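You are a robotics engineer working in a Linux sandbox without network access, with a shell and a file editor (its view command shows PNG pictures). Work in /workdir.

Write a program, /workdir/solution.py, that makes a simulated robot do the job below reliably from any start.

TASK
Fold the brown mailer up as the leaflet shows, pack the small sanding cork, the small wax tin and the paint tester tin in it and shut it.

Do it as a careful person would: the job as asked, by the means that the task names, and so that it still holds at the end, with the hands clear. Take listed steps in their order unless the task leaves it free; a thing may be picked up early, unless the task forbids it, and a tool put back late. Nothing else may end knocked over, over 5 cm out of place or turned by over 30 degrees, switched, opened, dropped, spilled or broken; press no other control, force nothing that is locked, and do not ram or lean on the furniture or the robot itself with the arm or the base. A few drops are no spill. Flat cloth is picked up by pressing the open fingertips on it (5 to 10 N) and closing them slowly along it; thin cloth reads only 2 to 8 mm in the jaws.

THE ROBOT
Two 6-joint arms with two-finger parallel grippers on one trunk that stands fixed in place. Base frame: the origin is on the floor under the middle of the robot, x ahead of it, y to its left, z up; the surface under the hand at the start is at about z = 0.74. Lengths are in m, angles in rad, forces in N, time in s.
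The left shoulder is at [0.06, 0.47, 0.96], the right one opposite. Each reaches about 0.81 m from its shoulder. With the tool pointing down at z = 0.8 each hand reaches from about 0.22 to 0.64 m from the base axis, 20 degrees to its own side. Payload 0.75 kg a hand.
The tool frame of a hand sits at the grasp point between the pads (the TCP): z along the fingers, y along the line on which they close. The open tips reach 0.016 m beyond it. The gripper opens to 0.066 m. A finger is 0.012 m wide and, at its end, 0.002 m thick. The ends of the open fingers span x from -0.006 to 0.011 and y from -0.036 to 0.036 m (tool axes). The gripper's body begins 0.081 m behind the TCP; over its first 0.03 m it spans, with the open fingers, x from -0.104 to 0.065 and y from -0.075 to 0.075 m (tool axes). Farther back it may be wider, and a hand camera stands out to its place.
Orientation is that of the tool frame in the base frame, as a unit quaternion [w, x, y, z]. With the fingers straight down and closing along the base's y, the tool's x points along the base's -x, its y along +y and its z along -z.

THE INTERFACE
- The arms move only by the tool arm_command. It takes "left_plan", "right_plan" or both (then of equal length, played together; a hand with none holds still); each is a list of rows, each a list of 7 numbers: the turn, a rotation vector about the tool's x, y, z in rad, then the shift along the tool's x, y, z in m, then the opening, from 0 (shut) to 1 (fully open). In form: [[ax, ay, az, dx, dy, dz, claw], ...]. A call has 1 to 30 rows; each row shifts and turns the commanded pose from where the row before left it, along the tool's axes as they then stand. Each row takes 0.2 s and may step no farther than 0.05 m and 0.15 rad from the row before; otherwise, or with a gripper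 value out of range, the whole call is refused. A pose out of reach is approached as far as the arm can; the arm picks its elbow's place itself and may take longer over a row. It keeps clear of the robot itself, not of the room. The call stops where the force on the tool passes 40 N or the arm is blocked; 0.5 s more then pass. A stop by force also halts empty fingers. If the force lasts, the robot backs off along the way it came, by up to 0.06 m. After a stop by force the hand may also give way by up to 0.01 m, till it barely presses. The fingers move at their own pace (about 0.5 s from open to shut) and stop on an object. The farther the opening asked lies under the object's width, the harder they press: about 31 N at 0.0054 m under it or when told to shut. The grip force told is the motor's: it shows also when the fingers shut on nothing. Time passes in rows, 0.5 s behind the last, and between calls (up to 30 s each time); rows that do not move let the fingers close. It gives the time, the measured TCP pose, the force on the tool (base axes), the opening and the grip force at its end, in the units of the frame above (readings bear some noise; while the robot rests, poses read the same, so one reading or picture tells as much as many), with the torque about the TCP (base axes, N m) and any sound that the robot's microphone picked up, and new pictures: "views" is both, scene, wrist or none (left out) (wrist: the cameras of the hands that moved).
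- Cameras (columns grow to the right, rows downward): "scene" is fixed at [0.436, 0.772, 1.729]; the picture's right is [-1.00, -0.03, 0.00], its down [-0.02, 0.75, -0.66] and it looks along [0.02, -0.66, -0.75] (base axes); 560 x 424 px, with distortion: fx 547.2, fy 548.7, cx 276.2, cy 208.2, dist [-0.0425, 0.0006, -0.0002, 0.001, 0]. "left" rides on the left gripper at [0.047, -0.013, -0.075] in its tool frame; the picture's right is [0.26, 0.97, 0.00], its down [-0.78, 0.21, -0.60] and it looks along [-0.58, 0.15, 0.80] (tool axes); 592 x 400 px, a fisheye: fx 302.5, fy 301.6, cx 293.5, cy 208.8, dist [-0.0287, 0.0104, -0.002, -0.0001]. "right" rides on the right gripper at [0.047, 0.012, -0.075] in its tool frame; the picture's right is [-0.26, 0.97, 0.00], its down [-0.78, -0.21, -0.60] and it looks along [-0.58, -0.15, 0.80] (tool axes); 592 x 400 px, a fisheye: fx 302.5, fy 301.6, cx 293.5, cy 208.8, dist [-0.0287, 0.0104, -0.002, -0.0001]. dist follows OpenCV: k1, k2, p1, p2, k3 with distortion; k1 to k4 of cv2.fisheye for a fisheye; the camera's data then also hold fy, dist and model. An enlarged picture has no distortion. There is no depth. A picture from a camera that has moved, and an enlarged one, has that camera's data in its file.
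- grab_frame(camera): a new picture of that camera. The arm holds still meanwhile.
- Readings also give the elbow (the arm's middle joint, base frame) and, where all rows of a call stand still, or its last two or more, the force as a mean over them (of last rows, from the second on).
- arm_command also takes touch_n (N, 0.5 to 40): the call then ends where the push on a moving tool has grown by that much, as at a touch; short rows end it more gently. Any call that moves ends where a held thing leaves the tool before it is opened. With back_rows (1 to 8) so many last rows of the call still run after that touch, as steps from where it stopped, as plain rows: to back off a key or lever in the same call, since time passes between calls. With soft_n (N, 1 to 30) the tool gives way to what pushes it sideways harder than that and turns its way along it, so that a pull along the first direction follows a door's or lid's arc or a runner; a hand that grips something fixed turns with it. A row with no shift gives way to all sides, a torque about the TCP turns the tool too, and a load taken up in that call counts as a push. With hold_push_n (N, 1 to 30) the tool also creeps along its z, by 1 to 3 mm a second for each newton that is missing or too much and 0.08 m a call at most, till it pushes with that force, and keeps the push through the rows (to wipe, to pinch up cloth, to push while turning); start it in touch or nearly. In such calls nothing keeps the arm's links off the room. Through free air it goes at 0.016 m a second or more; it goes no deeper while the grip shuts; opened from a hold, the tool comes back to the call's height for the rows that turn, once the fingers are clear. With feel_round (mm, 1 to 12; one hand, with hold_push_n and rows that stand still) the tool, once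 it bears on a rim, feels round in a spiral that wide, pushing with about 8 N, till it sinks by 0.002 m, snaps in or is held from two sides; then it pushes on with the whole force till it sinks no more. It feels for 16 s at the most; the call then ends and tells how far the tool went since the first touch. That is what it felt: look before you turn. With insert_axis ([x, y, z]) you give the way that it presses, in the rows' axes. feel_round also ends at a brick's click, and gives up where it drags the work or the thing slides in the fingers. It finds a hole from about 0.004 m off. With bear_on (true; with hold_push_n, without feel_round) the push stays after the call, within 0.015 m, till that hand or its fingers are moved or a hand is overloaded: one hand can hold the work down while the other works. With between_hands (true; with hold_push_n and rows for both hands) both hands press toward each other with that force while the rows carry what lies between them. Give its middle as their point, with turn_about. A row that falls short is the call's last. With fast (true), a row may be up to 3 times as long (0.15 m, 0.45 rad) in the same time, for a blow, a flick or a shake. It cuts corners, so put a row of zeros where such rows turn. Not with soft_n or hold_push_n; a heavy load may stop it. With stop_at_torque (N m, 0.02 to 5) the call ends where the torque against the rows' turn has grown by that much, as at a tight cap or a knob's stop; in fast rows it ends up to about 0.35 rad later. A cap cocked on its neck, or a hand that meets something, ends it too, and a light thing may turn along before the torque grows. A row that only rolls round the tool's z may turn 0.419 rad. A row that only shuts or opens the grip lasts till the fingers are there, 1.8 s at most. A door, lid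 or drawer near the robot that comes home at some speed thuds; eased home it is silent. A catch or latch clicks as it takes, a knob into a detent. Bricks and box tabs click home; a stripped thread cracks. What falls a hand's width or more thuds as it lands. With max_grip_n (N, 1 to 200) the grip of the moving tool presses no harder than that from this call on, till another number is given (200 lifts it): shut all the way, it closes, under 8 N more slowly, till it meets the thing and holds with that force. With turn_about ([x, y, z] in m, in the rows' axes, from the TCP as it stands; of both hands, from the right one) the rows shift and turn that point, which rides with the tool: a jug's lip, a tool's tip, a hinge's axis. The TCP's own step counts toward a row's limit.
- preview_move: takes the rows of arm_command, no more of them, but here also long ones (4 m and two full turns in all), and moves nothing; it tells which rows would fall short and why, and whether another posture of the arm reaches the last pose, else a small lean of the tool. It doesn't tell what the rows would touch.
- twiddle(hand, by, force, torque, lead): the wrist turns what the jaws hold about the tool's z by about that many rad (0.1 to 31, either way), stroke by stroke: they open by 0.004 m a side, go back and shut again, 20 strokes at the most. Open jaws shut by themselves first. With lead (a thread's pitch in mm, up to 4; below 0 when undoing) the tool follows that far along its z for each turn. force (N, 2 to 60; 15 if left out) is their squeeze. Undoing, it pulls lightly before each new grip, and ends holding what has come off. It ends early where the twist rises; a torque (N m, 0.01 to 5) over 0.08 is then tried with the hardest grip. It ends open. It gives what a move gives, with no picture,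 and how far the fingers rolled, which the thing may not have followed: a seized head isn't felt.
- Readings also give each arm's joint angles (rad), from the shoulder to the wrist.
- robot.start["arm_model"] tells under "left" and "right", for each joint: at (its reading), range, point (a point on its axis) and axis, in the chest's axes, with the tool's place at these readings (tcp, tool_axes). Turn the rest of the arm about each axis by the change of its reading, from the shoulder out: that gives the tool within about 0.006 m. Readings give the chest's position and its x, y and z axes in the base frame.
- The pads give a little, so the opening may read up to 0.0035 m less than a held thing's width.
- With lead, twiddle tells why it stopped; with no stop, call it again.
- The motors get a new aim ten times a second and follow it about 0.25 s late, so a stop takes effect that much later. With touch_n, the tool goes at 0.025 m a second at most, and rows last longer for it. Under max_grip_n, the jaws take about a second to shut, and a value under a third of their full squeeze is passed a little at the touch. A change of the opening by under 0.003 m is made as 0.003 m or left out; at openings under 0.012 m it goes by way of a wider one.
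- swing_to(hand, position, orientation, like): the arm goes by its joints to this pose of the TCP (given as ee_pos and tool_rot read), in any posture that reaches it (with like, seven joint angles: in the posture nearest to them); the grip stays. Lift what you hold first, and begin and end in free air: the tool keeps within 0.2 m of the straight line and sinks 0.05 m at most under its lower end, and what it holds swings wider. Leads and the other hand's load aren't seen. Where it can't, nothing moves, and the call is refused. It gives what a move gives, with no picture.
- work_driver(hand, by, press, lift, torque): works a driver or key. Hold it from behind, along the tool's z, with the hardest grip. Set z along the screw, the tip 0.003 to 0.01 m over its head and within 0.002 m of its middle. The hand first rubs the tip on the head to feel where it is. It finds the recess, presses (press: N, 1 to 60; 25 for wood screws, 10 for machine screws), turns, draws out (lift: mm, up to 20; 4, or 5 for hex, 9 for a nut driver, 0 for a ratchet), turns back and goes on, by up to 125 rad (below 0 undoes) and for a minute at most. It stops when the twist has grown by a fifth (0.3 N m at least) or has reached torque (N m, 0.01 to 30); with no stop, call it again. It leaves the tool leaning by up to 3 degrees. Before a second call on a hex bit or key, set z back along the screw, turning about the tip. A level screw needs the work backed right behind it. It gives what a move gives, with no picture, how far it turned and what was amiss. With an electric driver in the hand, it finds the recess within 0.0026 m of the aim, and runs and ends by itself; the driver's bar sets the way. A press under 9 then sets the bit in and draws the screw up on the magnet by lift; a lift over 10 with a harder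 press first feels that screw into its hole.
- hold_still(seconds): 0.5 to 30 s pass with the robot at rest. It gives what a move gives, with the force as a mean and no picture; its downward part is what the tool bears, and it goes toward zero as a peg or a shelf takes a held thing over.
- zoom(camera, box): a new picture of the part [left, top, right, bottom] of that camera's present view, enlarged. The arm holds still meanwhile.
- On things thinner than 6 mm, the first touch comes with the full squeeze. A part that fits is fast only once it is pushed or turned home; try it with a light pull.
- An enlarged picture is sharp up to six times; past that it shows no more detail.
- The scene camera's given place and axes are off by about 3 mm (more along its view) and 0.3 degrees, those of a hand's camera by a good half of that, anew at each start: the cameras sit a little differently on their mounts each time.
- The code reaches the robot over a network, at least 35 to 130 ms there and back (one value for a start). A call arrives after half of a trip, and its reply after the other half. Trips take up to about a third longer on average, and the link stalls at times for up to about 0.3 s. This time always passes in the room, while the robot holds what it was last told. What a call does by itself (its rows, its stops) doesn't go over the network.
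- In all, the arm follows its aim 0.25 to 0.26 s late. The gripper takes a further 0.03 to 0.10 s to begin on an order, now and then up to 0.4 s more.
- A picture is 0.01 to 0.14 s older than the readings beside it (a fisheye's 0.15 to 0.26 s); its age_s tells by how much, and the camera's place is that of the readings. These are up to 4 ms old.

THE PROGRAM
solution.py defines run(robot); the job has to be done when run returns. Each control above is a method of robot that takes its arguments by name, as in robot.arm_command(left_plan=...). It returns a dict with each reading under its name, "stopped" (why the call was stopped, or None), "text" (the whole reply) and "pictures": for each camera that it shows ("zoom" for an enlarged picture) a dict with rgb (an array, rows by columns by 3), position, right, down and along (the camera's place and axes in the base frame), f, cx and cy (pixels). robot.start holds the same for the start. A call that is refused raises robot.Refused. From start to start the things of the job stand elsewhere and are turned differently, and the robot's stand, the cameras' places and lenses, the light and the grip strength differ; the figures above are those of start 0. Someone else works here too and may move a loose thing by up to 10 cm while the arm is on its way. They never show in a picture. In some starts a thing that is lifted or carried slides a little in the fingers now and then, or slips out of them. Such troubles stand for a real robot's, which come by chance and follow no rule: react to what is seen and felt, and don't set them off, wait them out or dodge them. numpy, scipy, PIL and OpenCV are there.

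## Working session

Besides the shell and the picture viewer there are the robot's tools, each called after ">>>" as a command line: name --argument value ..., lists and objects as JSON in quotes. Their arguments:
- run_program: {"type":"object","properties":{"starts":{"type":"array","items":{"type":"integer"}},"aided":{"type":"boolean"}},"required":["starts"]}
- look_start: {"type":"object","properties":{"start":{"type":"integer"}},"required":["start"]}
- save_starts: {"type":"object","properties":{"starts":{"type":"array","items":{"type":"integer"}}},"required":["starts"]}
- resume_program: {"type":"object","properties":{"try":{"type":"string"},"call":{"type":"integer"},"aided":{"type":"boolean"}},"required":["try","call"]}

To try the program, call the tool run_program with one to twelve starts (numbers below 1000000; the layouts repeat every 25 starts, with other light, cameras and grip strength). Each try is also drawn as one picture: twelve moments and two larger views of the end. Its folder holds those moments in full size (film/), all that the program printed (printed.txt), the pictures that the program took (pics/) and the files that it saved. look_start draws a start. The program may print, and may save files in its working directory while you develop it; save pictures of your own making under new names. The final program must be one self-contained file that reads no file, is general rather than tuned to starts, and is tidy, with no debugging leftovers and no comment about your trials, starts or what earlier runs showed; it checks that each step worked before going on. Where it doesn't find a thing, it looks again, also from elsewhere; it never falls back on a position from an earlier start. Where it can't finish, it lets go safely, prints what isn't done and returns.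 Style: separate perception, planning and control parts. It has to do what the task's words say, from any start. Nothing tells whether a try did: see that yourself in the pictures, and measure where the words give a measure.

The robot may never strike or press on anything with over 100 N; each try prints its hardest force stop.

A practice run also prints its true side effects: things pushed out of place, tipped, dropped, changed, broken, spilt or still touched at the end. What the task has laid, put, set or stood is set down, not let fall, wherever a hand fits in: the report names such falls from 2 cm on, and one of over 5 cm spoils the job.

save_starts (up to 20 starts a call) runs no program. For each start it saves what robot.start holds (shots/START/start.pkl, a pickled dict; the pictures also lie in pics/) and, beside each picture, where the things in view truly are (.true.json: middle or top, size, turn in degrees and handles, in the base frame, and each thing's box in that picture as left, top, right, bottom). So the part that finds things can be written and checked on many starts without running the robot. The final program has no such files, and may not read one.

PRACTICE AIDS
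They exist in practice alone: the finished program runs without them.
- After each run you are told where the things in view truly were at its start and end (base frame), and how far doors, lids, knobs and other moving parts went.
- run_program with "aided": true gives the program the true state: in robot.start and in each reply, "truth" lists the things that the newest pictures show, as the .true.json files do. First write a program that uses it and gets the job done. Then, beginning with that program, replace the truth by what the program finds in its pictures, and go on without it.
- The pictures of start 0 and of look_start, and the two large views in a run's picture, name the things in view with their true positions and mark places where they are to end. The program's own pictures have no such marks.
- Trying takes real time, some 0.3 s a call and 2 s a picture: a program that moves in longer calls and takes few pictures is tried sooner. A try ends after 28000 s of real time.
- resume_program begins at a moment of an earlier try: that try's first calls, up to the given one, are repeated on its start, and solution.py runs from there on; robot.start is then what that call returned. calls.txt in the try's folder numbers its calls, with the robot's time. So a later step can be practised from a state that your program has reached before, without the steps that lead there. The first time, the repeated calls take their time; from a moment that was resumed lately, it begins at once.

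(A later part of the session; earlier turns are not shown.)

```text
truly, at the start (base frame, m): brown mailer middle [0.234, -0.098, 0.741], turned -89.0 degrees; small sanding cork middle [0.332, 0.101, 0.749], turned 11.0 degrees; brown mailer inside top [0.238, -0.098, 0.743], turned -89.0 degrees; small wax tin middle [0.422, 0.166, 0.75], turned -149.0 degrees; paint tester tin middle [0.444, 0.246, 0.753], turned 75.0 degrees; brown mailer back wall middle [0.317, -0.097, 0.741], turned to -0.0 degrees (shut 90.0, open 0.0); brown mailer lid middle [0.398, -0.095, 0.741], turned to -0.0 degrees (shut 90.0, open 0.0); brown mailer right back ear middle [0.317, -0.205, 0.741], turned to 0.0 degrees (shut 90.0, open 0.0); brown mailer right lid wing middle [0.4, -0.194, 0.741], turned to 0.0 degrees (shut 90.0, open 0.0); brown mailer left inner wall middle [0.231, 0.084, 0.741], turned to 0.0 degrees (shut 90.0, open 0.0); brown mailer left back ear middle [0.314, 0.012, 0.741], turned to 0.0 degrees (shut 90.0, open 0.0); brown mailer left lid wing middle [0.397, 0.003, 0.741], turned to 0.0 degrees (shut 90.0, open 0.0); brown mailer tuck flap middle [0.476, -0.094, 0.741], turned to -0.0 degrees (shut 90.0, open 0.0); brown mailer left wall top middle [0.231, 0.052, 0.741], turned to 0.0 degrees (shut 90.0, open 0.0); brown mailer right outer wall middle [0.236, -0.216, 0.741], turned to -0.0 degrees (shut 90.0, open 0.0); brown mailer left outer wall middle [0.232, 0.019, 0.741], turned to -0.0 degrees (shut 90.0, open 0.0)
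truly, at the end (base frame, m): brown mailer left wall top middle [0.44, 0.113, 0.8], turned to 86.3 degrees (shut 90.0, open 0.0); brown mailer left outer wall middle [0.441, 0.116, 0.771], turned to 89.5 degrees (shut 90.0, open 0.0); brown mailer left lid wing middle [0.44, 0.103, 0.776], turned to 94.0 degrees (shut 90.0, open 0.0); brown mailer left inner wall middle [0.44, 0.109, 0.771], turned to 93.0 degrees (shut 90.0, open 0.0); brown mailer right wall top middle [0.428, -0.057, 0.8], turned to 87.4 degrees (shut 90.0, open 0.0); brown mailer right outer wall middle [0.428, -0.061, 0.771], turned to 89.5 degrees (shut 90.0, open 0.0); brown mailer right inner wall middle [0.429, -0.054, 0.771], turned to 91.8 degrees (shut 90.0, open 0.0); brown mailer right lid wing middle [0.43, -0.047, 0.776], turned to 95.2 degrees (shut 90.0, open 0.0); brown mailer lid middle [0.435, 0.027, 0.797], turned to 91.5 degrees (shut 90.0, open 0.0); brown mailer front wall middle [0.38, 0.031, 0.77], turned to 89.4 degrees (shut 90.0, open 0.0); brown mailer tuck flap middle [0.383, 0.031, 0.769], turned to 88.1 degrees (shut 90.0, open 0.0); brown mailer back wall middle [0.488, 0.024, 0.771], turned to 91.0 degrees (shut 90.0, open 0.0); gilt ornament middle [0.505, 0.455, 0.746], turned 0.0 degrees; leaflet middle [0.736, -0.173, 0.873], turned -85.0 degrees; white china knob middle [0.472, 0.539, 0.752], turned -90.0 degrees; white china knob middle [0.53, 0.539, 0.752], turned -90.0 degrees
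truly, parts that move: brown mailer back wall turns from 90 (shut) to 0 (open) degrees: -0 at the start, -0 to 141.3 on the way, 91 at the end; brown mailer lid turns from 90 (shut) to 0 (open) degrees: -0 at the start, -1.7 to 91.5 on the way, 91.5 at the end; brown mailer right back ear turns from 90 (shut) to 0 (open) degrees: 0 at the start, -15.6 to 168.6 on the way, 89.5 at the end; brown mailer right lid wing turns from 90 (shut) to 0 (open) degrees: 0 at the start, -0.5 to 171.2 on the way, 95.2 at the end; brown mailer left inner wall turns from 90 (shut) to 0 (open) degrees: 0 at the start, -0.1 to 108.5 on the way, 93 at the end; brown mailer left back ear turns from 90 (shut) to 0 (open) degrees: 0 at the start, -2 to 172 on the way, 89.5 at the end; brown mailer left lid wing turns from 90 (shut) to 0 (open) degrees: 0 at the start, 0 to 170 on the way, 94 at the end; brown mailer tuck flap turns from 90 (shut) to 0 (open) degrees: -0 at the start, -0.6 to 105.7 on the way, 88.1 at the end
While trying to pack the paint tester tin: stopped in row 5 (left hand): the held thing left the tool; the commanded pose is now the measured one.
The mailer is folded, packed and shut.

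start 209: the program ran to its end; ended at 1295 s after 733 calls; force stops 0; side effects: none; picture: runs/071_start209/film.png
truly, at the start (base frame, m): brown mailer middle [0.33, -0.315, 0.742], turned -67.0 degrees; small sanding cork middle [0.294, 0.206, 0.749], turned 86.0 degrees; brown mailer inside top [0.333, -0.314, 0.743], turned -67.0 degrees; small wax tin middle [0.316, 0.032, 0.75], turned 12.0 degrees; paint tester tin middle [0.497, -0.028, 0.753], turned -148.0 degrees; brown mailer right back ear middle [0.447, -0.383, 0.742], turned to -0.0 degrees (shut 90.0, open 0.0); brown mailer back wall middle [0.406, -0.283, 0.742], turned to -0.0 degrees (shut 90.0, open 0.0); brown mailer right outer wall middle [0.376, -0.424, 0.742], turned to -0.0 degrees (shut 90.0, open 0.0); brown mailer right wall top middle [0.389, -0.453, 0.742], turned to -0.0 degrees (shut 90.0, open 0.0); brown mailer right lid wing middle [0.52, -0.341, 0.742], turned to -0.0 degrees (shut 90.0, open 0.0); brown mailer right inner wall middle [0.401, -0.483, 0.742], turned to -0.0 degrees (shut 90.0, open 0.0); brown mailer lid middle [0.481, -0.251, 0.742], turned to 0.0 degrees (shut 90.0, open 0.0); brown mailer right front ear middle [0.297, -0.447, 0.742], turned to -0.0 degrees (shut 90.0, open 0.0); brown mailer front wall middle [0.254, -0.348, 0.742], turned to -0.0 degrees (shut 90.0, open 0.0); brown mailer left back ear middle [0.362, -0.184, 0.742], turned to -0.0 degrees (shut 90.0, open 0.0); brown mailer tuck flap middle [0.552, -0.22, 0.741], turned to 0.0 degrees (shut 90.0, open 0.0)
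truly, at the end (base frame, m): brown mailer middle [0.425, 0.031, 0.741], turned -93.0 degrees; brown mailer left wall top middle [0.429, 0.117, 0.8], turned to 86.3 degrees (shut 90.0, open 0.0); brown mailer left outer wall middle [0.429, 0.12, 0.771], turned to 89.5 degrees (shut 90.0, open 0.0); brown mailer left lid wing middle [0.429, 0.107, 0.776], turned to 92.3 degrees (shut 90.0, open 0.0); brown mailer left inner wall middle [0.429, 0.113, 0.771], turned to 92.9 degrees (shut 90.0, open 0.0); brown mailer right wall top middle [0.421, -0.054, 0.799], turned to 92.2 degrees (shut 90.0, open 0.0); brown mailer right outer wall middle [0.421, -0.057, 0.771], turned to 89.5 degrees (shut 90.0, open 0.0); brown mailer right lid wing middle [0.422, -0.045, 0.776], turned to 91.4 degrees (shut 90.0, open 0.0); brown mailer right inner wall middle [0.421, -0.05, 0.771], turned to 87.1 degrees (shut 90.0, open 0.0); brown mailer lid middle [0.426, 0.031, 0.797], turned to 91.4 degrees (shut 90.0, open 0.0); brown mailer front wall middle [0.371, 0.034, 0.77], turned to 89.3 degrees (shut 90.0, open 0.0); brown mailer tuck flap middle [0.374, 0.034, 0.769], turned to 88.1 degrees (shut 90.0, open 0.0); brown mailer back wall middle [0.478, 0.029, 0.771], turned to 91.0 degrees (shut 90.0, open 0.0); gilt ornament middle [0.505, 0.355, 0.746], turned 0.0 degrees; white china knob middle [0.472, 0.439, 0.752], turned -90.0 degrees; white china knob middle [0.53, 0.439, 0.752], turned -90.0 degrees
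truly, parts that move: brown mailer right back ear turns from 90 (shut) to 0 (open) degrees: -0 at the start, -14.6 to 170 on the way, 89.5 at the end; brown mailer back wall turns from 90 (shut) to 0 (open) degrees: -0 at the start, -0 to 141.1 on the way, 91 at the end; brown mailer right outer wall turns from 90 (shut) to 0 (open) degrees: -0 at the start, -0.2 to 90.5 on the way, 89.5 at the end; brown mailer right wall top turns from 90 (shut) to 0 (open) degrees: -0 at the start, -0.2 to 99.2 on the way, 92.2 at the end; brown mailer right lid wing turns from 90 (shut) to 0 (open) degrees: -0 at the start, -0.1 to 169.5 on the way, 91.4 at the end; brown mailer right inner wall turns from 90 (shut) to 0 (open) degrees: -0 at the start, -0 to 101.6 on the way, 87.1 at the end; brown mailer lid turns from 90 (shut) to 0 (open) degrees: 0 at the start, -2 to 91.4 on the way, 91.4 at the end; brown mailer right front ear turns from 90 (shut) to 0 (open) degrees: -0 at the start, -16.8 to 168.2 on the way, 89.5 at the end
The mailer is folded, packed and shut.

start 210: the program ran to its end; ended at 1236 s after 720 calls; force stops 0; side effects: none; picture: runs/071_start210/film.png
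truly, at the start (base frame, m): brown mailer middle [0.355, -0.033, 0.741], turned -123.0 degrees; small sanding cork middle [0.559, 0.206, 0.749], turned -113.0 degrees; brown mailer inside top [0.358, -0.036, 0.743], turned -123.0 degrees; small wax tin middle [0.305, 0.241, 0.75], turned -161.0 degrees; paint tester tin middle [0.427, 0.221, 0.753], turned -166.0 degrees; brown mailer front wall middle [0.285, 0.011, 0.741], turned to 0.0 degrees (shut 90.0, open 0.0); brown mailer back wall middle [0.425, -0.078, 0.741], turned to -0.0 degrees (shut 90.0, open 0.0); brown mailer right outer wall middle [0.292, -0.132, 0.741], turned to -0.0 degrees (shut 90.0, open 0.0); brown mailer left outer wall middle [0.419, 0.065, 0.741], turned to -0.0 degrees (shut 90.0, open 0.0); brown mailer right front ear middle [0.228, -0.081, 0.741], turned to -0.0 degrees (shut 90.0, open 0.0); brown mailer left inner wall middle [0.453, 0.119, 0.741], turned to 0.0 degrees (shut 90.0, open 0.0); brown mailer right back ear middle [0.365, -0.169, 0.741], turned to 0.0 degrees (shut 90.0, open 0.0); brown mailer left front ear middle [0.345, 0.102, 0.741], turned to -0.0 degrees (shut 90.0, open 0.0); brown mailer right wall top middle [0.274, -0.16, 0.741], turned to 0.0 degrees (shut 90.0, open 0.0); brown mailer left back ear middle [0.482, 0.014, 0.741], turned to 0.0 degrees (shut 90.0, open 0.0); brown mailer left wall top middle [0.436, 0.093, 0.741], turned to 0.0 degrees (shut 90.0, open 0.0)
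truly, at the end (base frame, m): brown mailer middle [0.419, 0.041, 0.741], turned -92.0 degrees; brown mailer left wall top middle [0.422, 0.126, 0.8], turned to 84.7 degrees (shut 90.0, open 0.0); brown mailer left outer wall middle [0.423, 0.13, 0.771], turned to 89.5 degrees (shut 90.0, open 0.0); brown mailer left lid wing middle [0.423, 0.117, 0.776], turned to 92.6 degrees (shut 90.0, open 0.0); brown mailer left inner wall middle [0.422, 0.123, 0.772], turned to 94.6 degrees (shut 90.0, open 0.0); brown mailer right wall top middle [0.415, -0.044, 0.8], turned to 89.8 degrees (shut 90.0, open 0.0); brown mailer lid middle [0.419, 0.041, 0.797], turned to 91.4 degrees (shut 90.0, open 0.0); brown mailer right outer wall middle [0.415, -0.047, 0.771], turned to 89.5 degrees (shut 90.0, open 0.0); brown mailer front wall middle [0.364, 0.044, 0.77], turned to 89.3 degrees (shut 90.0, open 0.0); brown mailer tuck flap middle [0.367, 0.044, 0.769], turned to 88.1 degrees (shut 90.0, open 0.0); brown mailer right inner wall middle [0.415, -0.04, 0.771], turned to 89.5 degrees (shut 90.0, open 0.0); brown mailer right lid wing middle [0.416, -0.034, 0.776], turned to 94.4 degrees (shut 90.0, open 0.0); brown mailer back wall middle [0.472, 0.039, 0.771], turned to 91.1 degrees (shut 90.0, open 0.0); gilt ornament middle [0.555, 0.455, 0.746], turned 0.0 degrees; white china knob middle [0.522, 0.539, 0.752], turned -90.0 degrees; leaflet middle [0.776, -0.106, 0.873], turned -98.0 degrees
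truly, parts that move: brown mailer front wall turns from 90 (shut) to 0 (open) degrees: 0 at the start, 0 to 140.2 on the way, 89.3 at the end; brown mailer back wall turns from 90 (shut) to 0 (open) degrees: -0 at the start, -0 to 141.2 on the way, 91.1 at the end; brown mailer right outer wall turns from 90 (shut) to 0 (open) degrees: -0 at the start, -0.2 to 90.5 on the way, 89.5 at the end; brown mailer left outer wall turns from 90 (shut) to 0 (open) degrees: -0 at the start, -0.5 to 90.5 on the way, 89.5 at the end; brown mailer right front ear turns from 90 (shut) to 0 (open) degrees: -0 at the start, -16.7 to 169 on the way, 89.7 at the end; brown mailer left inner wall turns from 90 (shut) to 0 (open) degrees: 0 at the start, -0.2 to 109 on the way, 94.6 at the end; brown mailer right back ear turns from 90 (shut) to 0 (open) degrees: 0 at the start, -17.4 to 169.7 on the way, 89.7 at the end; brown mailer left front ear turns from 90 (shut) to 0 (open) degrees: -0 at the start, -12 to 168.1 on the way, 89.5 at the end
The mailer is folded, packed and shut.

start 211: the program ran to its end; ended at 1246 s after 732 calls; force stops 0; side effects: none; picture: runs/071_start211/film.png
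truly, at the start (base frame, m): brown mailer middle [0.326, -0.136, 0.741], turned -72.0 degrees; small sanding cork middle [0.311, 0.147, 0.749], turned 27.0 degrees; brown mailer inside top [0.33, -0.135, 0.743], turned -72.0 degrees; small wax tin middle [0.283, 0.026, 0.753], turned -12.0 degrees; paint tester tin middle [0.407, 0.154, 0.753], turned 133.0 degrees; brown mailer left lid wing middle [0.453, 0.008, 0.741], turned to 0.0 degrees (shut 90.0, open 0.0); brown mailer left back ear middle [0.37, -0.008, 0.741], turned to 0.0 degrees (shut 90.0, open 0.0); brown mailer left inner wall middle [0.27, 0.037, 0.741], turned to 0.0 degrees (shut 90.0, open 0.0); brown mailer left wall top middle [0.28, 0.006, 0.741], turned to 0.0 degrees (shut 90.0, open 0.0); brown mailer right outer wall middle [0.362, -0.248, 0.741], turned to 0.0 degrees (shut 90.0, open 0.0); brown mailer right back ear middle [0.437, -0.214, 0.741], turned to 0.0 degrees (shut 90.0, open 0.0); brown mailer right wall top middle [0.372, -0.279, 0.741], turned to 0.0 degrees (shut 90.0, open 0.0); brown mailer left outer wall middle [0.29, -0.024, 0.741], turned to -0.0 degrees (shut 90.0, open 0.0); brown mailer back wall middle [0.405, -0.111, 0.741], turned to -0.0 degrees (shut 90.0, open 0.0); brown mailer right front ear middle [0.282, -0.265, 0.741], turned to -0.0 degrees (shut 90.0, open 0.0); brown mailer right inner wall middle [0.382, -0.309, 0.741], turned to 0.0 degrees (shut 90.0, open 0.0)
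truly, at the end (base frame, m): brown mailer middle [0.424, 0.028, 0.741], turned -92.0 degrees; brown mailer left wall top middle [0.426, 0.113, 0.8], turned to 85.3 degrees (shut 90.0, open 0.0); brown mailer left outer wall middle [0.426, 0.117, 0.771], turned to 89.5 degrees (shut 90.0, open 0.0); brown mailer left lid wing middle [0.427, 0.103, 0.776], turned to 95.9 degrees (shut 90.0, open 0.0); brown mailer left inner wall middle [0.426, 0.11, 0.772], turned to 94.0 degrees (shut 90.0, open 0.0); brown mailer right wall top middle [0.421, -0.057, 0.8], turned to 87.8 degrees (shut 90.0, open 0.0); brown mailer right outer wall middle [0.421, -0.06, 0.771], turned to 89.5 degrees (shut 90.0, open 0.0); brown mailer lid middle [0.424, 0.028, 0.797], turned to 91.5 degrees (shut 90.0, open 0.0); brown mailer right inner wall middle [0.421, -0.053, 0.771], turned to 91.5 degrees (shut 90.0, open 0.0); brown mailer right lid wing middle [0.422, -0.048, 0.776], turned to 93.2 degrees (shut 90.0, open 0.0); brown mailer front wall middle [0.369, 0.03, 0.77], turned to 89.3 degrees (shut 90.0, open 0.0); brown mailer tuck flap middle [0.372, 0.03, 0.769], turned to 88.0 degrees (shut 90.0, open 0.0); brown mailer back wall middle [0.477, 0.027, 0.771], turned to 91.0 degrees (shut 90.0, open 0.0); gilt ornament middle [0.555, 0.355, 0.746], turned 0.0 degrees; white china knob middle [0.522, 0.439, 0.752], turned -90.0 degrees; white china knob middle [0.58, 0.439, 0.752], turned -90.0 degrees
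truly, parts that move: brown mailer left lid wing turns from 90 (shut) to 0 (open) degrees: 0 at the start, -1.8 to 172 on the way, 95.9 at the end; brown mailer left back ear turns from 90 (shut) to 0 (open) degrees: 0 at the start, -1.7 to 169.7 on the way, 89.5 at the end; brown mailer left inner wall turns from 90 (shut) to 0 (open) degrees: 0 at the start, 0 to 103.2 on the way, 94 at the end; brown mailer left wall top turns from 90 (shut) to 0 (open) degrees: 0 at the start, 0 to 93.5 on the way, 85.3 at the end; brown mailer right outer wall turns from 90 (shut) to 0 (open) degrees: 0 at the start, -0.2 to 90.5 on the way, 89.5 at the end; brown mailer right back ear turns from 90 (shut) to 0 (open) degrees: 0 at the start, -16 to 172 on the way, 90 at the end; brown mailer right wall top turns from 90 (shut) to 0 (open) degrees: 0 at the start, 0 to 99.1 on the way, 87.8 at the end; brown mailer left outer wall turns from 90 (shut) to 0 (open) degrees: -0 at the start, -0.2 to 90.6 on the way, 89.5 at the end
While trying to set the sanding cork aside: the jaws missed the sanding cork.
The mailer is folded, packed and shut.
```

```bash
cd /workdir; ls; ls runs | tail -20; ls runs/071_start208; ls runs/071_start208/film; cat runs/071_start208/printed.txt; cat runs/071_start201/printed.txt; tail -30 runs/071_start201/calls.txt
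```

```text
exp
last.sh
mk.sh
old
pics
runs
shots
solution.py
src
start0
tools
view
069_start138
069_start144
069_start145
069_start146
069_start147
069_start148
069_start149
070_start144
071_start200
071_start201
071_start202
071_start203
071_start204
071_start205
071_start206
071_start207
071_start208
071_start209
071_start210
071_start211
calls.txt
film
film.png
pics
printed.txt
solution.py
00_0s.png
01_44s.png
02_84s.png
03_140s.png
04_199s.png
05_287s.png
06_403s.png
07_561s.png
08_737s.png
09_914s.png
10_1069s.png
11_1229s.png
While trying to pack the paint tester tin: stopped in row 5 (left hand): the held thing left the tool; the commanded pose is now the measured one.
The mailer is folded, packed and shut.
Giving up: could not make out the mailer. Still to do: shut the lid.
650 1132.7 s arm_command
651 1135.0 s arm_command
652 1136.1 s hold_still
653 1136.2 s grab_frame
654 1136.3 s zoom
655 1137.5 s arm_command
656 1138.5 s arm_command
657 1139.9 s arm_command
658 1144.6 s arm_command
659 1145.7 s hold_still
660 1145.8 s grab_frame
661 1145.9 s grab_frame
662 1146.0 s zoom
663 1151.4 s arm_command
664 1152.8 s arm_command
665 1154.0 s arm_command
666 1155.0 s arm_command
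667 1156.1 s hold_still
668 1156.2 s grab_frame
669 1156.3 s zoom
670 1160.3 s arm_command
671 1161.4 s hold_still
672 1161.5 s grab_frame
673 1161.6 s zoom
674 1166.1 s arm_command
675 1167.2 s hold_still
676 1167.3 s grab_frame
677 1167.5 s zoom
678 1169.9 s arm_command
679 1171.3 s arm_command
```

```bash
cd /workdir; wc -l src/*.py; cat src/f_job.py
```

```text
  243 src/a_geom.py
  159 src/b_model.py
  481 src/c_percept.py
  474 src/d_plan.py
  112 src/d_room.py
  218 src/e_control.py
  513 src/f_job.py
 2200 total
# ======================================================================================
# The job
# ======================================================================================


class Unfinished(Exception):
    """The job has to be given up."""

    def __init__(self, what):
        super().__init__(f"could not {what}")


class Hands:
    """The hands at the table: how they move about the work, hold it, look at it and carry things."""

    def __init__(self, robot):
        self.rig = Rig(robot)
        self.calibrator = Calibrator(self.rig.calibration)
        self.mailer = None
        self.places = {}
        self.holds = {}  # for a hand that holds the mailer, the name of its hold

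    def achieve(self, what, done, act, tries=4):
        """Repeats an action until its aim is seen to be reached."""
        for _ in range(tries):
            if done():
                return
            try:
                act()
            except Trouble as trouble:
                print(f"While trying to {what}: {trouble}.")
                self.let_go()
                self.look(self.mailer.free_folds())
        if not done():
            raise Unfinished(what)

    # ---- moving; steps are given for the left hand in the mailer's frame

    def in_base(self, side, step):
        return step.mirrored(side).placed(self.mailer.frame)

    def now(self, side):
        arm = self.rig.arms[side]
        return Step(inverse(self.mailer.frame) @ arm.pose, arm.opening).mirrored(side)

    def thing_blocks(self, but=None):
        return [thing_block(thing, place) for thing, place in self.places.items() if thing != but]

    def blocks(self):
        return (mailer_blocks(self.mailer) if self.mailer else []) + self.thing_blocks()

    def do(self, side, steps, speed=12.0, free=False):
        self.rig.move(side, [self.in_base(side, step) for step in steps], speed, free)
        if np.linalg.norm(self.rig.arms[side].miss) > 22:
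            raise Trouble(f"the {NAME[side]} hand was held up")

    def travel(self, side, step):
        self.release(side)
        self.rig.travel(side, self.in_base(side, step), self.blocks())

    def stand_aside(self, side):
        self.rig.travel(side, ASIDE.mirrored(side), self.blocks())

    def approach(self, side, step, distance=70.0):
        self.travel(side, backed_off(step, distance).moved(distance / 3 * EZ))
        self.do(side, [backed_off(step, distance / 2), step], 25, free=True)

    def withdraw(self, side, distance=70.0, opening=None):
        step = self.now(side)
        if opening is not None:
            step = step.opened(opening)
            self.do(side, [step])
        self.do(side, [backed_off(step, distance / 2), backed_off(step, distance).moved(distance / 3 * EZ)], 25, free=True)

    def press(self, side, step):
        """Sets the fingertips down and leaves them pushing. Returns how much higher than planned they rest."""
        self.approach(side, step.moved(10 * EZ))
        self.do(side, [step.moved(EZ), step.pushing(6 * unit(step.push))], 5)
        higher = self.now(side).lowest[2] - step.lowest[2]
        self.do(side, [step.moved(higher * EZ).pushing(step.push)])
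        return higher

    # ---- holding

    def hold_down(self, side, hold):
        slid_off = self.rig.arms[side].miss[2] < -5
        if self.holds.get(side) != hold.__name__ or slid_off:
            self.release(*SIDES)
            self.press(side, hold())
            self.holds[side] = hold.__name__
            self.look()

    def hold_panel(self, side, name, grip, force, frame=None):
        """Grips a standing panel, takes the mailer to `frame` by it, and bears down on it."""
        if self.holds.get(side) != name:
            self.release(*SIDES)
            first, last = grip(self.mailer.folds_from(side))
            self.approach(side, first.opened(26))
            self.do(side, [first])
            self.holds[side] = name
            if frame is not None:
                self.mailer = self.mailer.at(frame)
            self.do(side, [last, last.pushing(-force * EZ)], 15)

    def release(self, *sides):
        holding = [side for side in sides if side in self.holds]
        for side in holding:
            self.lift_off(side)
        if holding:
            self.look()

    def lift_off(self, side):
        self.holds.pop(side, None)
        self.do(side, [self.now(side)])
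        step = self.now(side).opened(max(self.rig.arms[side].opening, 26))
        self.do(side, [step, step.moved(6 * EZ)], 6)
        self.withdraw(side)

    def let_go(self):
        """Opens both hands and draws them back from wherever they are."""
        self.holds = {}
        for side, arm in self.rig.arms.items():
            if self.mailer and self.now(side).lowest[2] < 190:
                try:
                    self.withdraw(side, 60, min(arm.width + 16, FULL_OPENING))
                except Trouble as trouble:
                    print(f"While letting go: {trouble}.")

    # ---- looking

    def views_from(self, lookout):
        """What the scene camera shows, and the cameras of the free hands from a lookout."""
        free = [side for side in SIDES if side not in self.holds]
        for side in free:
            self.rig.travel(side, lookout.mirrored(side), self.blocks())
        self.rig.wait(0.5)
        region = (apply(self.mailer.frame, [20, 0, 50]), 270) if self.mailer else (BENCH[:3, 3], 1000)
        return [self.rig.hand_view(side) for side in free] + [self.rig.scene_view(*region)]

    def view_from(self, side, step):
        self.rig.travel(side, step, self.blocks())
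        self.rig.wait(0.5)
        return self.rig.hand_view(side)

    def find_blank(self):
        for lookout in LOOKOUTS:
            frame = find_blank(self.views_from(lookout))
            if frame is not None:
                self.mailer = Mailer(frame)
                return
        raise Unfinished("find the mailer")

    def calibrate(self, extra_height):
        """Learns from views of the flat blank where the joints and the cameras truly are."""
        views = self.views_from(LOOKOUTS[0])
        for side in SIDES:
            self.stand_aside(-side)
            views += [self.view_from(side, step) for step in calibration_views(side, self.mailer.frame, extra_height)]
        self.rig.calibrate(self.calibrator.refined(views, self.mailer.frame))
        self.look()

    def look(self, hoped=()):
        """Measures the mailer anew. If the folds that were worked on do not stand as hoped, it looks from elsewhere, too."""
        hoped, views = dict(hoped), []
        self.mailer = expected = self.mailer.folded(hoped)
        for lookout in LOOKOUTS:
            new_views = self.views_from(lookout)
            seen = fit_mailer(views + new_views, expected, list(hoped))
            self.mailer = seen or self.mailer
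            if seen and (views or seen.differs(hoped) < 14):
                return
            views = new_views if seen else []
        if self.mailer is expected:
            raise Unfinished("make out the mailer")

    def seek(self, things, side):
        """Finds things anew: first from where the hand on `side` stands, then from all over the table."""
        stations = [(side, self.rig.arms[side].goal)] + search_views(self.places.get(things[0], BENCH)[:3, 3], self.blocks())
        missing, hints = list(things), []
        while missing:
            if not stations:
                raise Unfinished("find the " + " and the ".join(thing.name for thing in missing))
            side, step = stations.pop(0)
            self.stand_aside(-side)
            view = self.view_from(side, step)
            for thing in tuple(missing):
                place, sure = find_thing(thing, view)
                if sure:
                    self.places[thing] = place
                    missing.remove(thing)
                elif place is not None and sum(is_near(place, hint, 30, 360) for hint in hints) < 2 and len(hints) < 12:
                    hints.append(place)
                    stations = close_view(place[:3, 3], self.blocks()) + stations

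    # ---- carrying

    def carry(self, thing, side, plan):
        """Takes a thing along the steps (base frame) that `plan` makes for its place. Returns the last, with the jaws eased."""
        rig, arm = self.rig, self.rig.arms[side]

        def hover():
            steps = plan(self.places[thing])
            if steps is None:
                raise Trouble(f"there is no way to carry the {thing.name} from where it lies")
            rig.travel(side, hovering(steps[0]), self.blocks())
            return steps

        for _ in range(3):
            aimed_at = self.places[thing]
            hover()
            self.seek([thing], side)
            if is_near(self.places[thing], aimed_at, 15, 360):
                break
        grip, *way, end = hover()
        wide = grip.opened(FULL_OPENING)
        rig.move(side, [backed_off(wide, thing.height + 6)], 20, free=True)
        rig.move(side, [backed_off(wide, thing.height - 14)], 5)
        if arm.miss[2] > 5:
            raise Trouble(f"a finger came down on top of the {thing.name}")
        rig.move(side, [wide], 5, free=True)
        rig.move(side, [grip, grip])
        if abs(arm.width - thing.width) > 7:
            raise Trouble(f"the jaws missed the {thing.name}")
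        try:
            rig.move(side, way + [end.moved(12 * EZ)], 22, carrying=True)
        except Trouble:
            if arm.width > thing.width / 2:
                rig.move(side, [arm.goal.resting_at(way[-1].lowest[2]), grip.resting_at(way[-1].lowest[2]), grip], carrying=True)
            raise
        rig.move(side, [end], 6)
        rig.move(side, [end.opened(thing.width + 8)])
        return arm.goal


class Job(Hands):
    """The stages of the job, in the order of the leaflet."""

    def stages(self):
        return {
            "find the mailer and the things": self.survey,
            "make room for folding": self.make_room,
            "stand the back and front wall up": self.fold_walls,
            "fold the ears in": self.fold_ears,
            "roll the sides over and lock them": self.fold_sides,
            "pack the things": self.pack_things,
            "shut the lid": self.shut,
        }

    def survey(self):
        self.find_blank()
        self.calibrate(50)
        self.seek(THINGS, LEFT)

    def make_room(self):
        for thing in sorted(THINGS, key=lambda thing: -self.places[thing][1, 3]):
            self.achieve(f"set the {thing.name} aside",
                         lambda: not in_the_way(self.places[thing]), lambda: self.set_aside(thing), 6)
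        self.bring_to(NEAR_BENCH)
        self.calibrate(0)

    def fold_walls(self):
        for end in (BACK, FRONT):
            self.fold(WALL_AT[end], 72, lambda: self.stand_wall_up(end))
            self.bring_to(BENCH)

    def fold_ears(self):
        for side in (RIGHT, LEFT):
            self.bring_to(BENCH)
            self.fold_flaps(side, [(EAR_AT[end], side) for end in (BACK, FRONT)], flap_hold, 80)

    def fold_sides(self):
        for side in (LEFT, RIGHT):
            self.achieve(f"lock the {NAME[side]} side", lambda: side in self.mailer.locked, lambda: self.lock_side(side), 5)

    def pack_things(self):
        for thing in THINGS:
            self.achieve(f"pack the {thing.name}",
                         lambda: in_the_box(self.places[thing], self.mailer), lambda: self.pack(thing), 6)

    def shut(self):
        self.bring_to(PACKING_BENCH)
        for side in (RIGHT, LEFT):
            self.fold_flaps(side, [("wing", side)], rim_hold, 84)
        self.fold("tuck", 40, lambda: self.turn_flap(LEFT, "tuck", rim_hold, 95, 10))
        self.fold("lid", 84, self.shut_lid)

    def fold(self, name, least, act, tries=4):
        self.achieve(f"fold the {label(name)}", lambda: self.mailer.folds[name] >= least, act, tries)

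    # ---- making room

    def set_aside(self, thing):
        """Parks a thing beside the work; one that lies too far off for that is first brought nearer."""
        blocks = self.thing_blocks(but=thing)
        for side, spots in ((LEFT, PARKING), (LEFT, HANDOVER), (RIGHT, HANDOVER)):
            spots = [spot for spot in spots if not any(is_near(spot, frame, 95, 360) for frame, _ in blocks)]
            if transfer(thing, self.places[thing], side, spots, blocks):
                self.stand_aside(-side)
                spots = bare_spots(self.view_from(side, looking_down(side, np.mean(spots, axis=0)[:3, 3])), spots)
                if transfer(thing, self.places[thing], side, spots, blocks):
                    break
        end = self.carry(thing, side, lambda place: transfer(thing, place, side, spots, blocks))
        self.rig.move(side, [backed_off(end, 30), hovering(end)], 20, free=True)
        self.places[thing] = on_table(*apply(end.pose, TIP)[:2], 0)
        self.seek([thing], side)

    def bring_to(self, target):
        move = self.drag if self.mailer.folds["front"] < 45 else self.shift
        self.achieve("bring the mailer into place", lambda: is_near(self.mailer.frame, target), lambda: move(target), 8)

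    def drag(self, target):
        self.release(*SIDES)
        paths, frame = drag(self.mailer, target)
        self.stand_aside(RIGHT if LEFT in paths else LEFT)
        for side, path in paths.items():
            higher = self.press(side, path[0].placed(inverse(self.mailer.frame)).mirrored(side))
            path[:] = [step.moved(higher * EZ).pushing(step.push) for step in path]
        self.rig.follow(paths, 10)
        self.mailer = self.mailer.at(frame)
        self.holds = dict.fromkeys(paths, "drag")
        self.release(*SIDES)

    def shift(self, target):
        self.release(*SIDES)
        self.hold_panel(LEFT if self.mailer.frame[1, 3] > -30 else RIGHT, "front wall", front_hold, 0, target)
        self.release(*SIDES)

    # ---- folding

    def nip(self, side, u, edge_v, radius, top):
        """Lifts a flap off the table by its cut edge, far enough for the crease to keep some of it."""
        level = self.press(side, at_edge(np.array([u, edge_v + 5, 0])).pushing(-EZ))
        start = np.array([u, edge_v + 1, level])
        butting = at_edge(start)
        self.do(side, [butting.pushing(push) for push in ([0, -2.5, -1], [0, -3, -8], [0, -NIP_FORCE, -6])], 1.5)
        start += (self.now(side).pose - butting.pose)[:3, 3] * [0, 1, 1]
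        self.do(side, nip_arc(start, radius, top), 14)
        self.do(side, [self.now(side).moved([0, 15, 10])])
        self.withdraw(side)

    def nip_ear(self, end):
        self.hold_down(LEFT, floor_hold)
        self.nip(RIGHT, end * 78, EAR_END_V, 49, 36)
        self.look({(EAR_AT[end], RIGHT): 11})

    def raise_wall(self, end):
        ear, top = (EAR_AT[end], RIGHT), 80 if end == BACK else 58
        self.fold(ear, 6, lambda: self.nip_ear(end), 6)
        self.hold_down(LEFT, floor_hold)
        start, *wedge = under_ear(end)
        self.approach(RIGHT, start)
        self.do(RIGHT, wedge, 8)
        self.do(RIGHT, wall_raised(end, np.linspace(0, top, 5)))
        self.do(RIGHT, wall_raised(end, [0.7 * top, kept(top)]))
        self.withdraw(RIGHT, opening=32)
        self.look({WALL_AT[end]: kept(top), ear: 24})

    def stand_wall_up(self, end):
        """Bends a wall far over by one of its ears, so that it springs back to about upright."""
        wall, ear = WALL_AT[end], (EAR_AT[end], RIGHT)
        self.fold(wall, 17, lambda: self.raise_wall(end))
        self.release(*SIDES)
        grip = wall_gripped(end, self.mailer.folds[wall], self.mailer.folds[ear])
        self.approach(RIGHT, grip.opened(36))
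        self.do(RIGHT, [grip])
        over, back = wall_overbent(end, self.mailer)
        self.rig.move(RIGHT, over)
        self.rig.wait(10)
        self.rig.move(RIGHT, back)
        self.mailer = self.mailer.at(BENCH)
        self.withdraw(RIGHT, 80, 36)
        self.look({wall: 81, ear: 0})

    def turn_flap(self, side, name, hold, top, seconds):
        self.hold_down(-side, hold)
        folds, flap = self.mailer.folds_from(side), as_left(name, side)
        steps, rest = flap_turned(folds, flap, folds[flap], top), kept(top, seconds)
        self.approach(side, steps[0].opened(24))
        self.do(side, steps[:1])
        self.do(side, steps)
        self.rig.wait(seconds)
        self.do(side, flap_turned(folds, flap, rest, top)[::-2])
        self.withdraw(side, 60, 24)
        self.look({name: rest})

    def crimp_flap(self, side, name, hold):
        self.fold(name, 55, lambda: self.turn_flap(side, name, hold, 122, 6))
        self.hold_down(-side, hold)
        start, *sweep = crimp(self.mailer.folds_from(side), as_left(name, side))
        self.approach(side, start, 40)
        self.do(side, sweep[:5])
        self.do(side, sweep[5:])
        self.rig.wait(0.8)
        self.do(side, [step.pushing([0, 0, 0]) for step in sweep[-2::-1]] + [start])
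        self.withdraw(side, 45)
        self.look({name: 90})

    def fold_flaps(self, side, names, hold, least):
        for name in names:
            self.fold(name, 55, lambda: self.turn_flap(side, name, hold, 122, 6))
        for name in names:
            self.fold(name, least, lambda: self.crimp_flap(side, name, hold))

    def hold_for_side(self, side):
        if self.holds.get(-side) != "front wall":
            self.hold_panel(-side, "front wall", front_hold, 16, SIDE_BENCH[side])
            self.look({"front": 90})

    def nip_side(self, side):
        self.hold_for_side(side)
        self.nip(side, -10, INNER_END_V, 58, 46)
        self.look({("top", side): 6, ("inner", side): 6})

    def raise_side(self, side):
        self.achieve(f"lift the {NAME[side]} side", lambda: side_lift(self.mailer, side) > 6, lambda: self.nip_side(side), 6)
        self.hold_for_side(side)
        start, *steps = side_raised()
        self.approach(side, start)
        self.do(side, steps[:3], 8)
        self.do(side, steps[3:])
        self.rig.wait(4)
        self.do(side, steps[9:4:-1])
        self.withdraw(side)
        self.look({("outer", side): 46, ("top", side): 25, ("inner", side): 10})

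    def roll_side(self, side):
        """Rolls a side over the ears and rubs its tabs into their slots."""
        self.fold(("outer", side), 28, lambda: self.raise_side(side))
        if self.mailer.locked:
            self.hold_for_side(side)
        else:
            self.hold_panel(-side, "back ear", back_ear_hold, 7)
            self.look({"back": 87})
        strokes, hold, clicks = side_rolled(self.mailer.folds_from(side)), self.now(-side), self.rig.clicks
        self.travel(side, strokes[0][0].moved([0, 30, 8]))
        for stroke in strokes:
            self.do(side, stroke)
        # The side cannot sink while the back wall leans either way, so that is eased to and fro.
        for stroke, back in zip([side_gathered()] + [side_rubbed()] * 8, (85, 85, 85, 82, 88, 80, 86, 78, 90)):
            if not self.mailer.locked:
                self.do(-side, [hold.placed(PANELS["back"].turned(back - self.mailer.folds["back"]))])
            self.do(side, stroke, 2)
            self.do(side, side_eased())
            if self.rig.clicks > clicks:
                break
        self.do(side, side_released(), 15, free=True)
        self.withdraw(side)
        self.lift_off(-side)

    def lock_side(self, side):
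        """A side counts as locked if it stays rolled, and its tabs were heard or have been pressed down firmly."""
        clicks, forces = self.rig.clicks, [14, 18, 22]
        rolled = {(name, side): ROLLED[name] for name in SIDE_PANELS}
        if not self.mailer.is_rolled(side):
            self.roll_side(side)
            self.look(rolled)
        while forces and self.rig.clicks == clicks and self.mailer.is_rolled(side):
            self.press(side, rim_hold(forces.pop(0)))
            self.lift_off(side)
            self.look(rolled)
        if self.mailer.is_rolled(side):
            self.mailer = Mailer(self.mailer.frame, self.mailer.folds, (*self.mailer.locked, side))

    # ---- packing and shutting

    def pack(self, thing):
        self.release(*SIDES)
        self.bring_to(PACKING_BENCH)
        self.stand_aside(RIGHT)
        frame, blocks = self.mailer.frame, self.thing_blocks(but=thing) + mailer_blocks(self.mailer)
        if not grasps(thing, self.places[thing], LEFT, [(BERTHS[thing].tilt, 0)], blocks):
            self.set_aside(thing)
        end = self.carry(thing, LEFT, lambda place: stowing(thing, place, frame, blocks))
        step = pushed_out(end.placed(inverse(frame)), BERTHS[thing])
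        self.do(LEFT, [step], 4)
        self.do(LEFT, [backed_off(step, 40), backed_off(step, 85)], 15, free=True)
        self.places[thing] = shifted(frame, CARD * EZ)
        self.seek([thing], LEFT)
        self.look()

    def tuck_lid_in(self):
        start, *steps = lid_tucked(self.mailer.folds["lid"], self.mailer.folds["tuck"])
        self.travel(LEFT, start.moved([20, 25, 22]))
        self.do(LEFT, [start.moved([10, 0, 8])], free=True)
        self.do(LEFT, [start] + steps[:4], 6)
        self.do(LEFT, steps[4:], 6)

    def shut_lid(self):
        self.hold_down(RIGHT, rim_hold)
        if self.mailer.folds["lid"] < 72:
            self.tuck_lid_in()
        else:
            self.approach(LEFT, lid_pressed(65))
        self.do(LEFT, [lid_pressed(angle) for angle in (80, 85, 90)] + [lid_pressed(90).pushing(-8 * EZ)] * 2, 4)
        self.rig.wait(10)
        self.do(LEFT, [lid_pressed(angle) for angle in (85, 75, 60)], 5)
        self.withdraw(LEFT)
        self.lift_off(RIGHT)
        self.rig.wait(5)
        self.look({"lid": 90, "tuck": 90})


def run(robot):
    job = Job(robot)
    stages = job.stages()
    for number, stage in enumerate(stages.values()):
        try:
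            stage()
        except (Unfinished, Trouble, robot.Refused) as reason:
            job.let_go()
            print(f"Giving up: {reason}. Still to do: {'; '.join(list(stages)[number:])}.")
            return
    print("The mailer is folded, packed and shut.")
```

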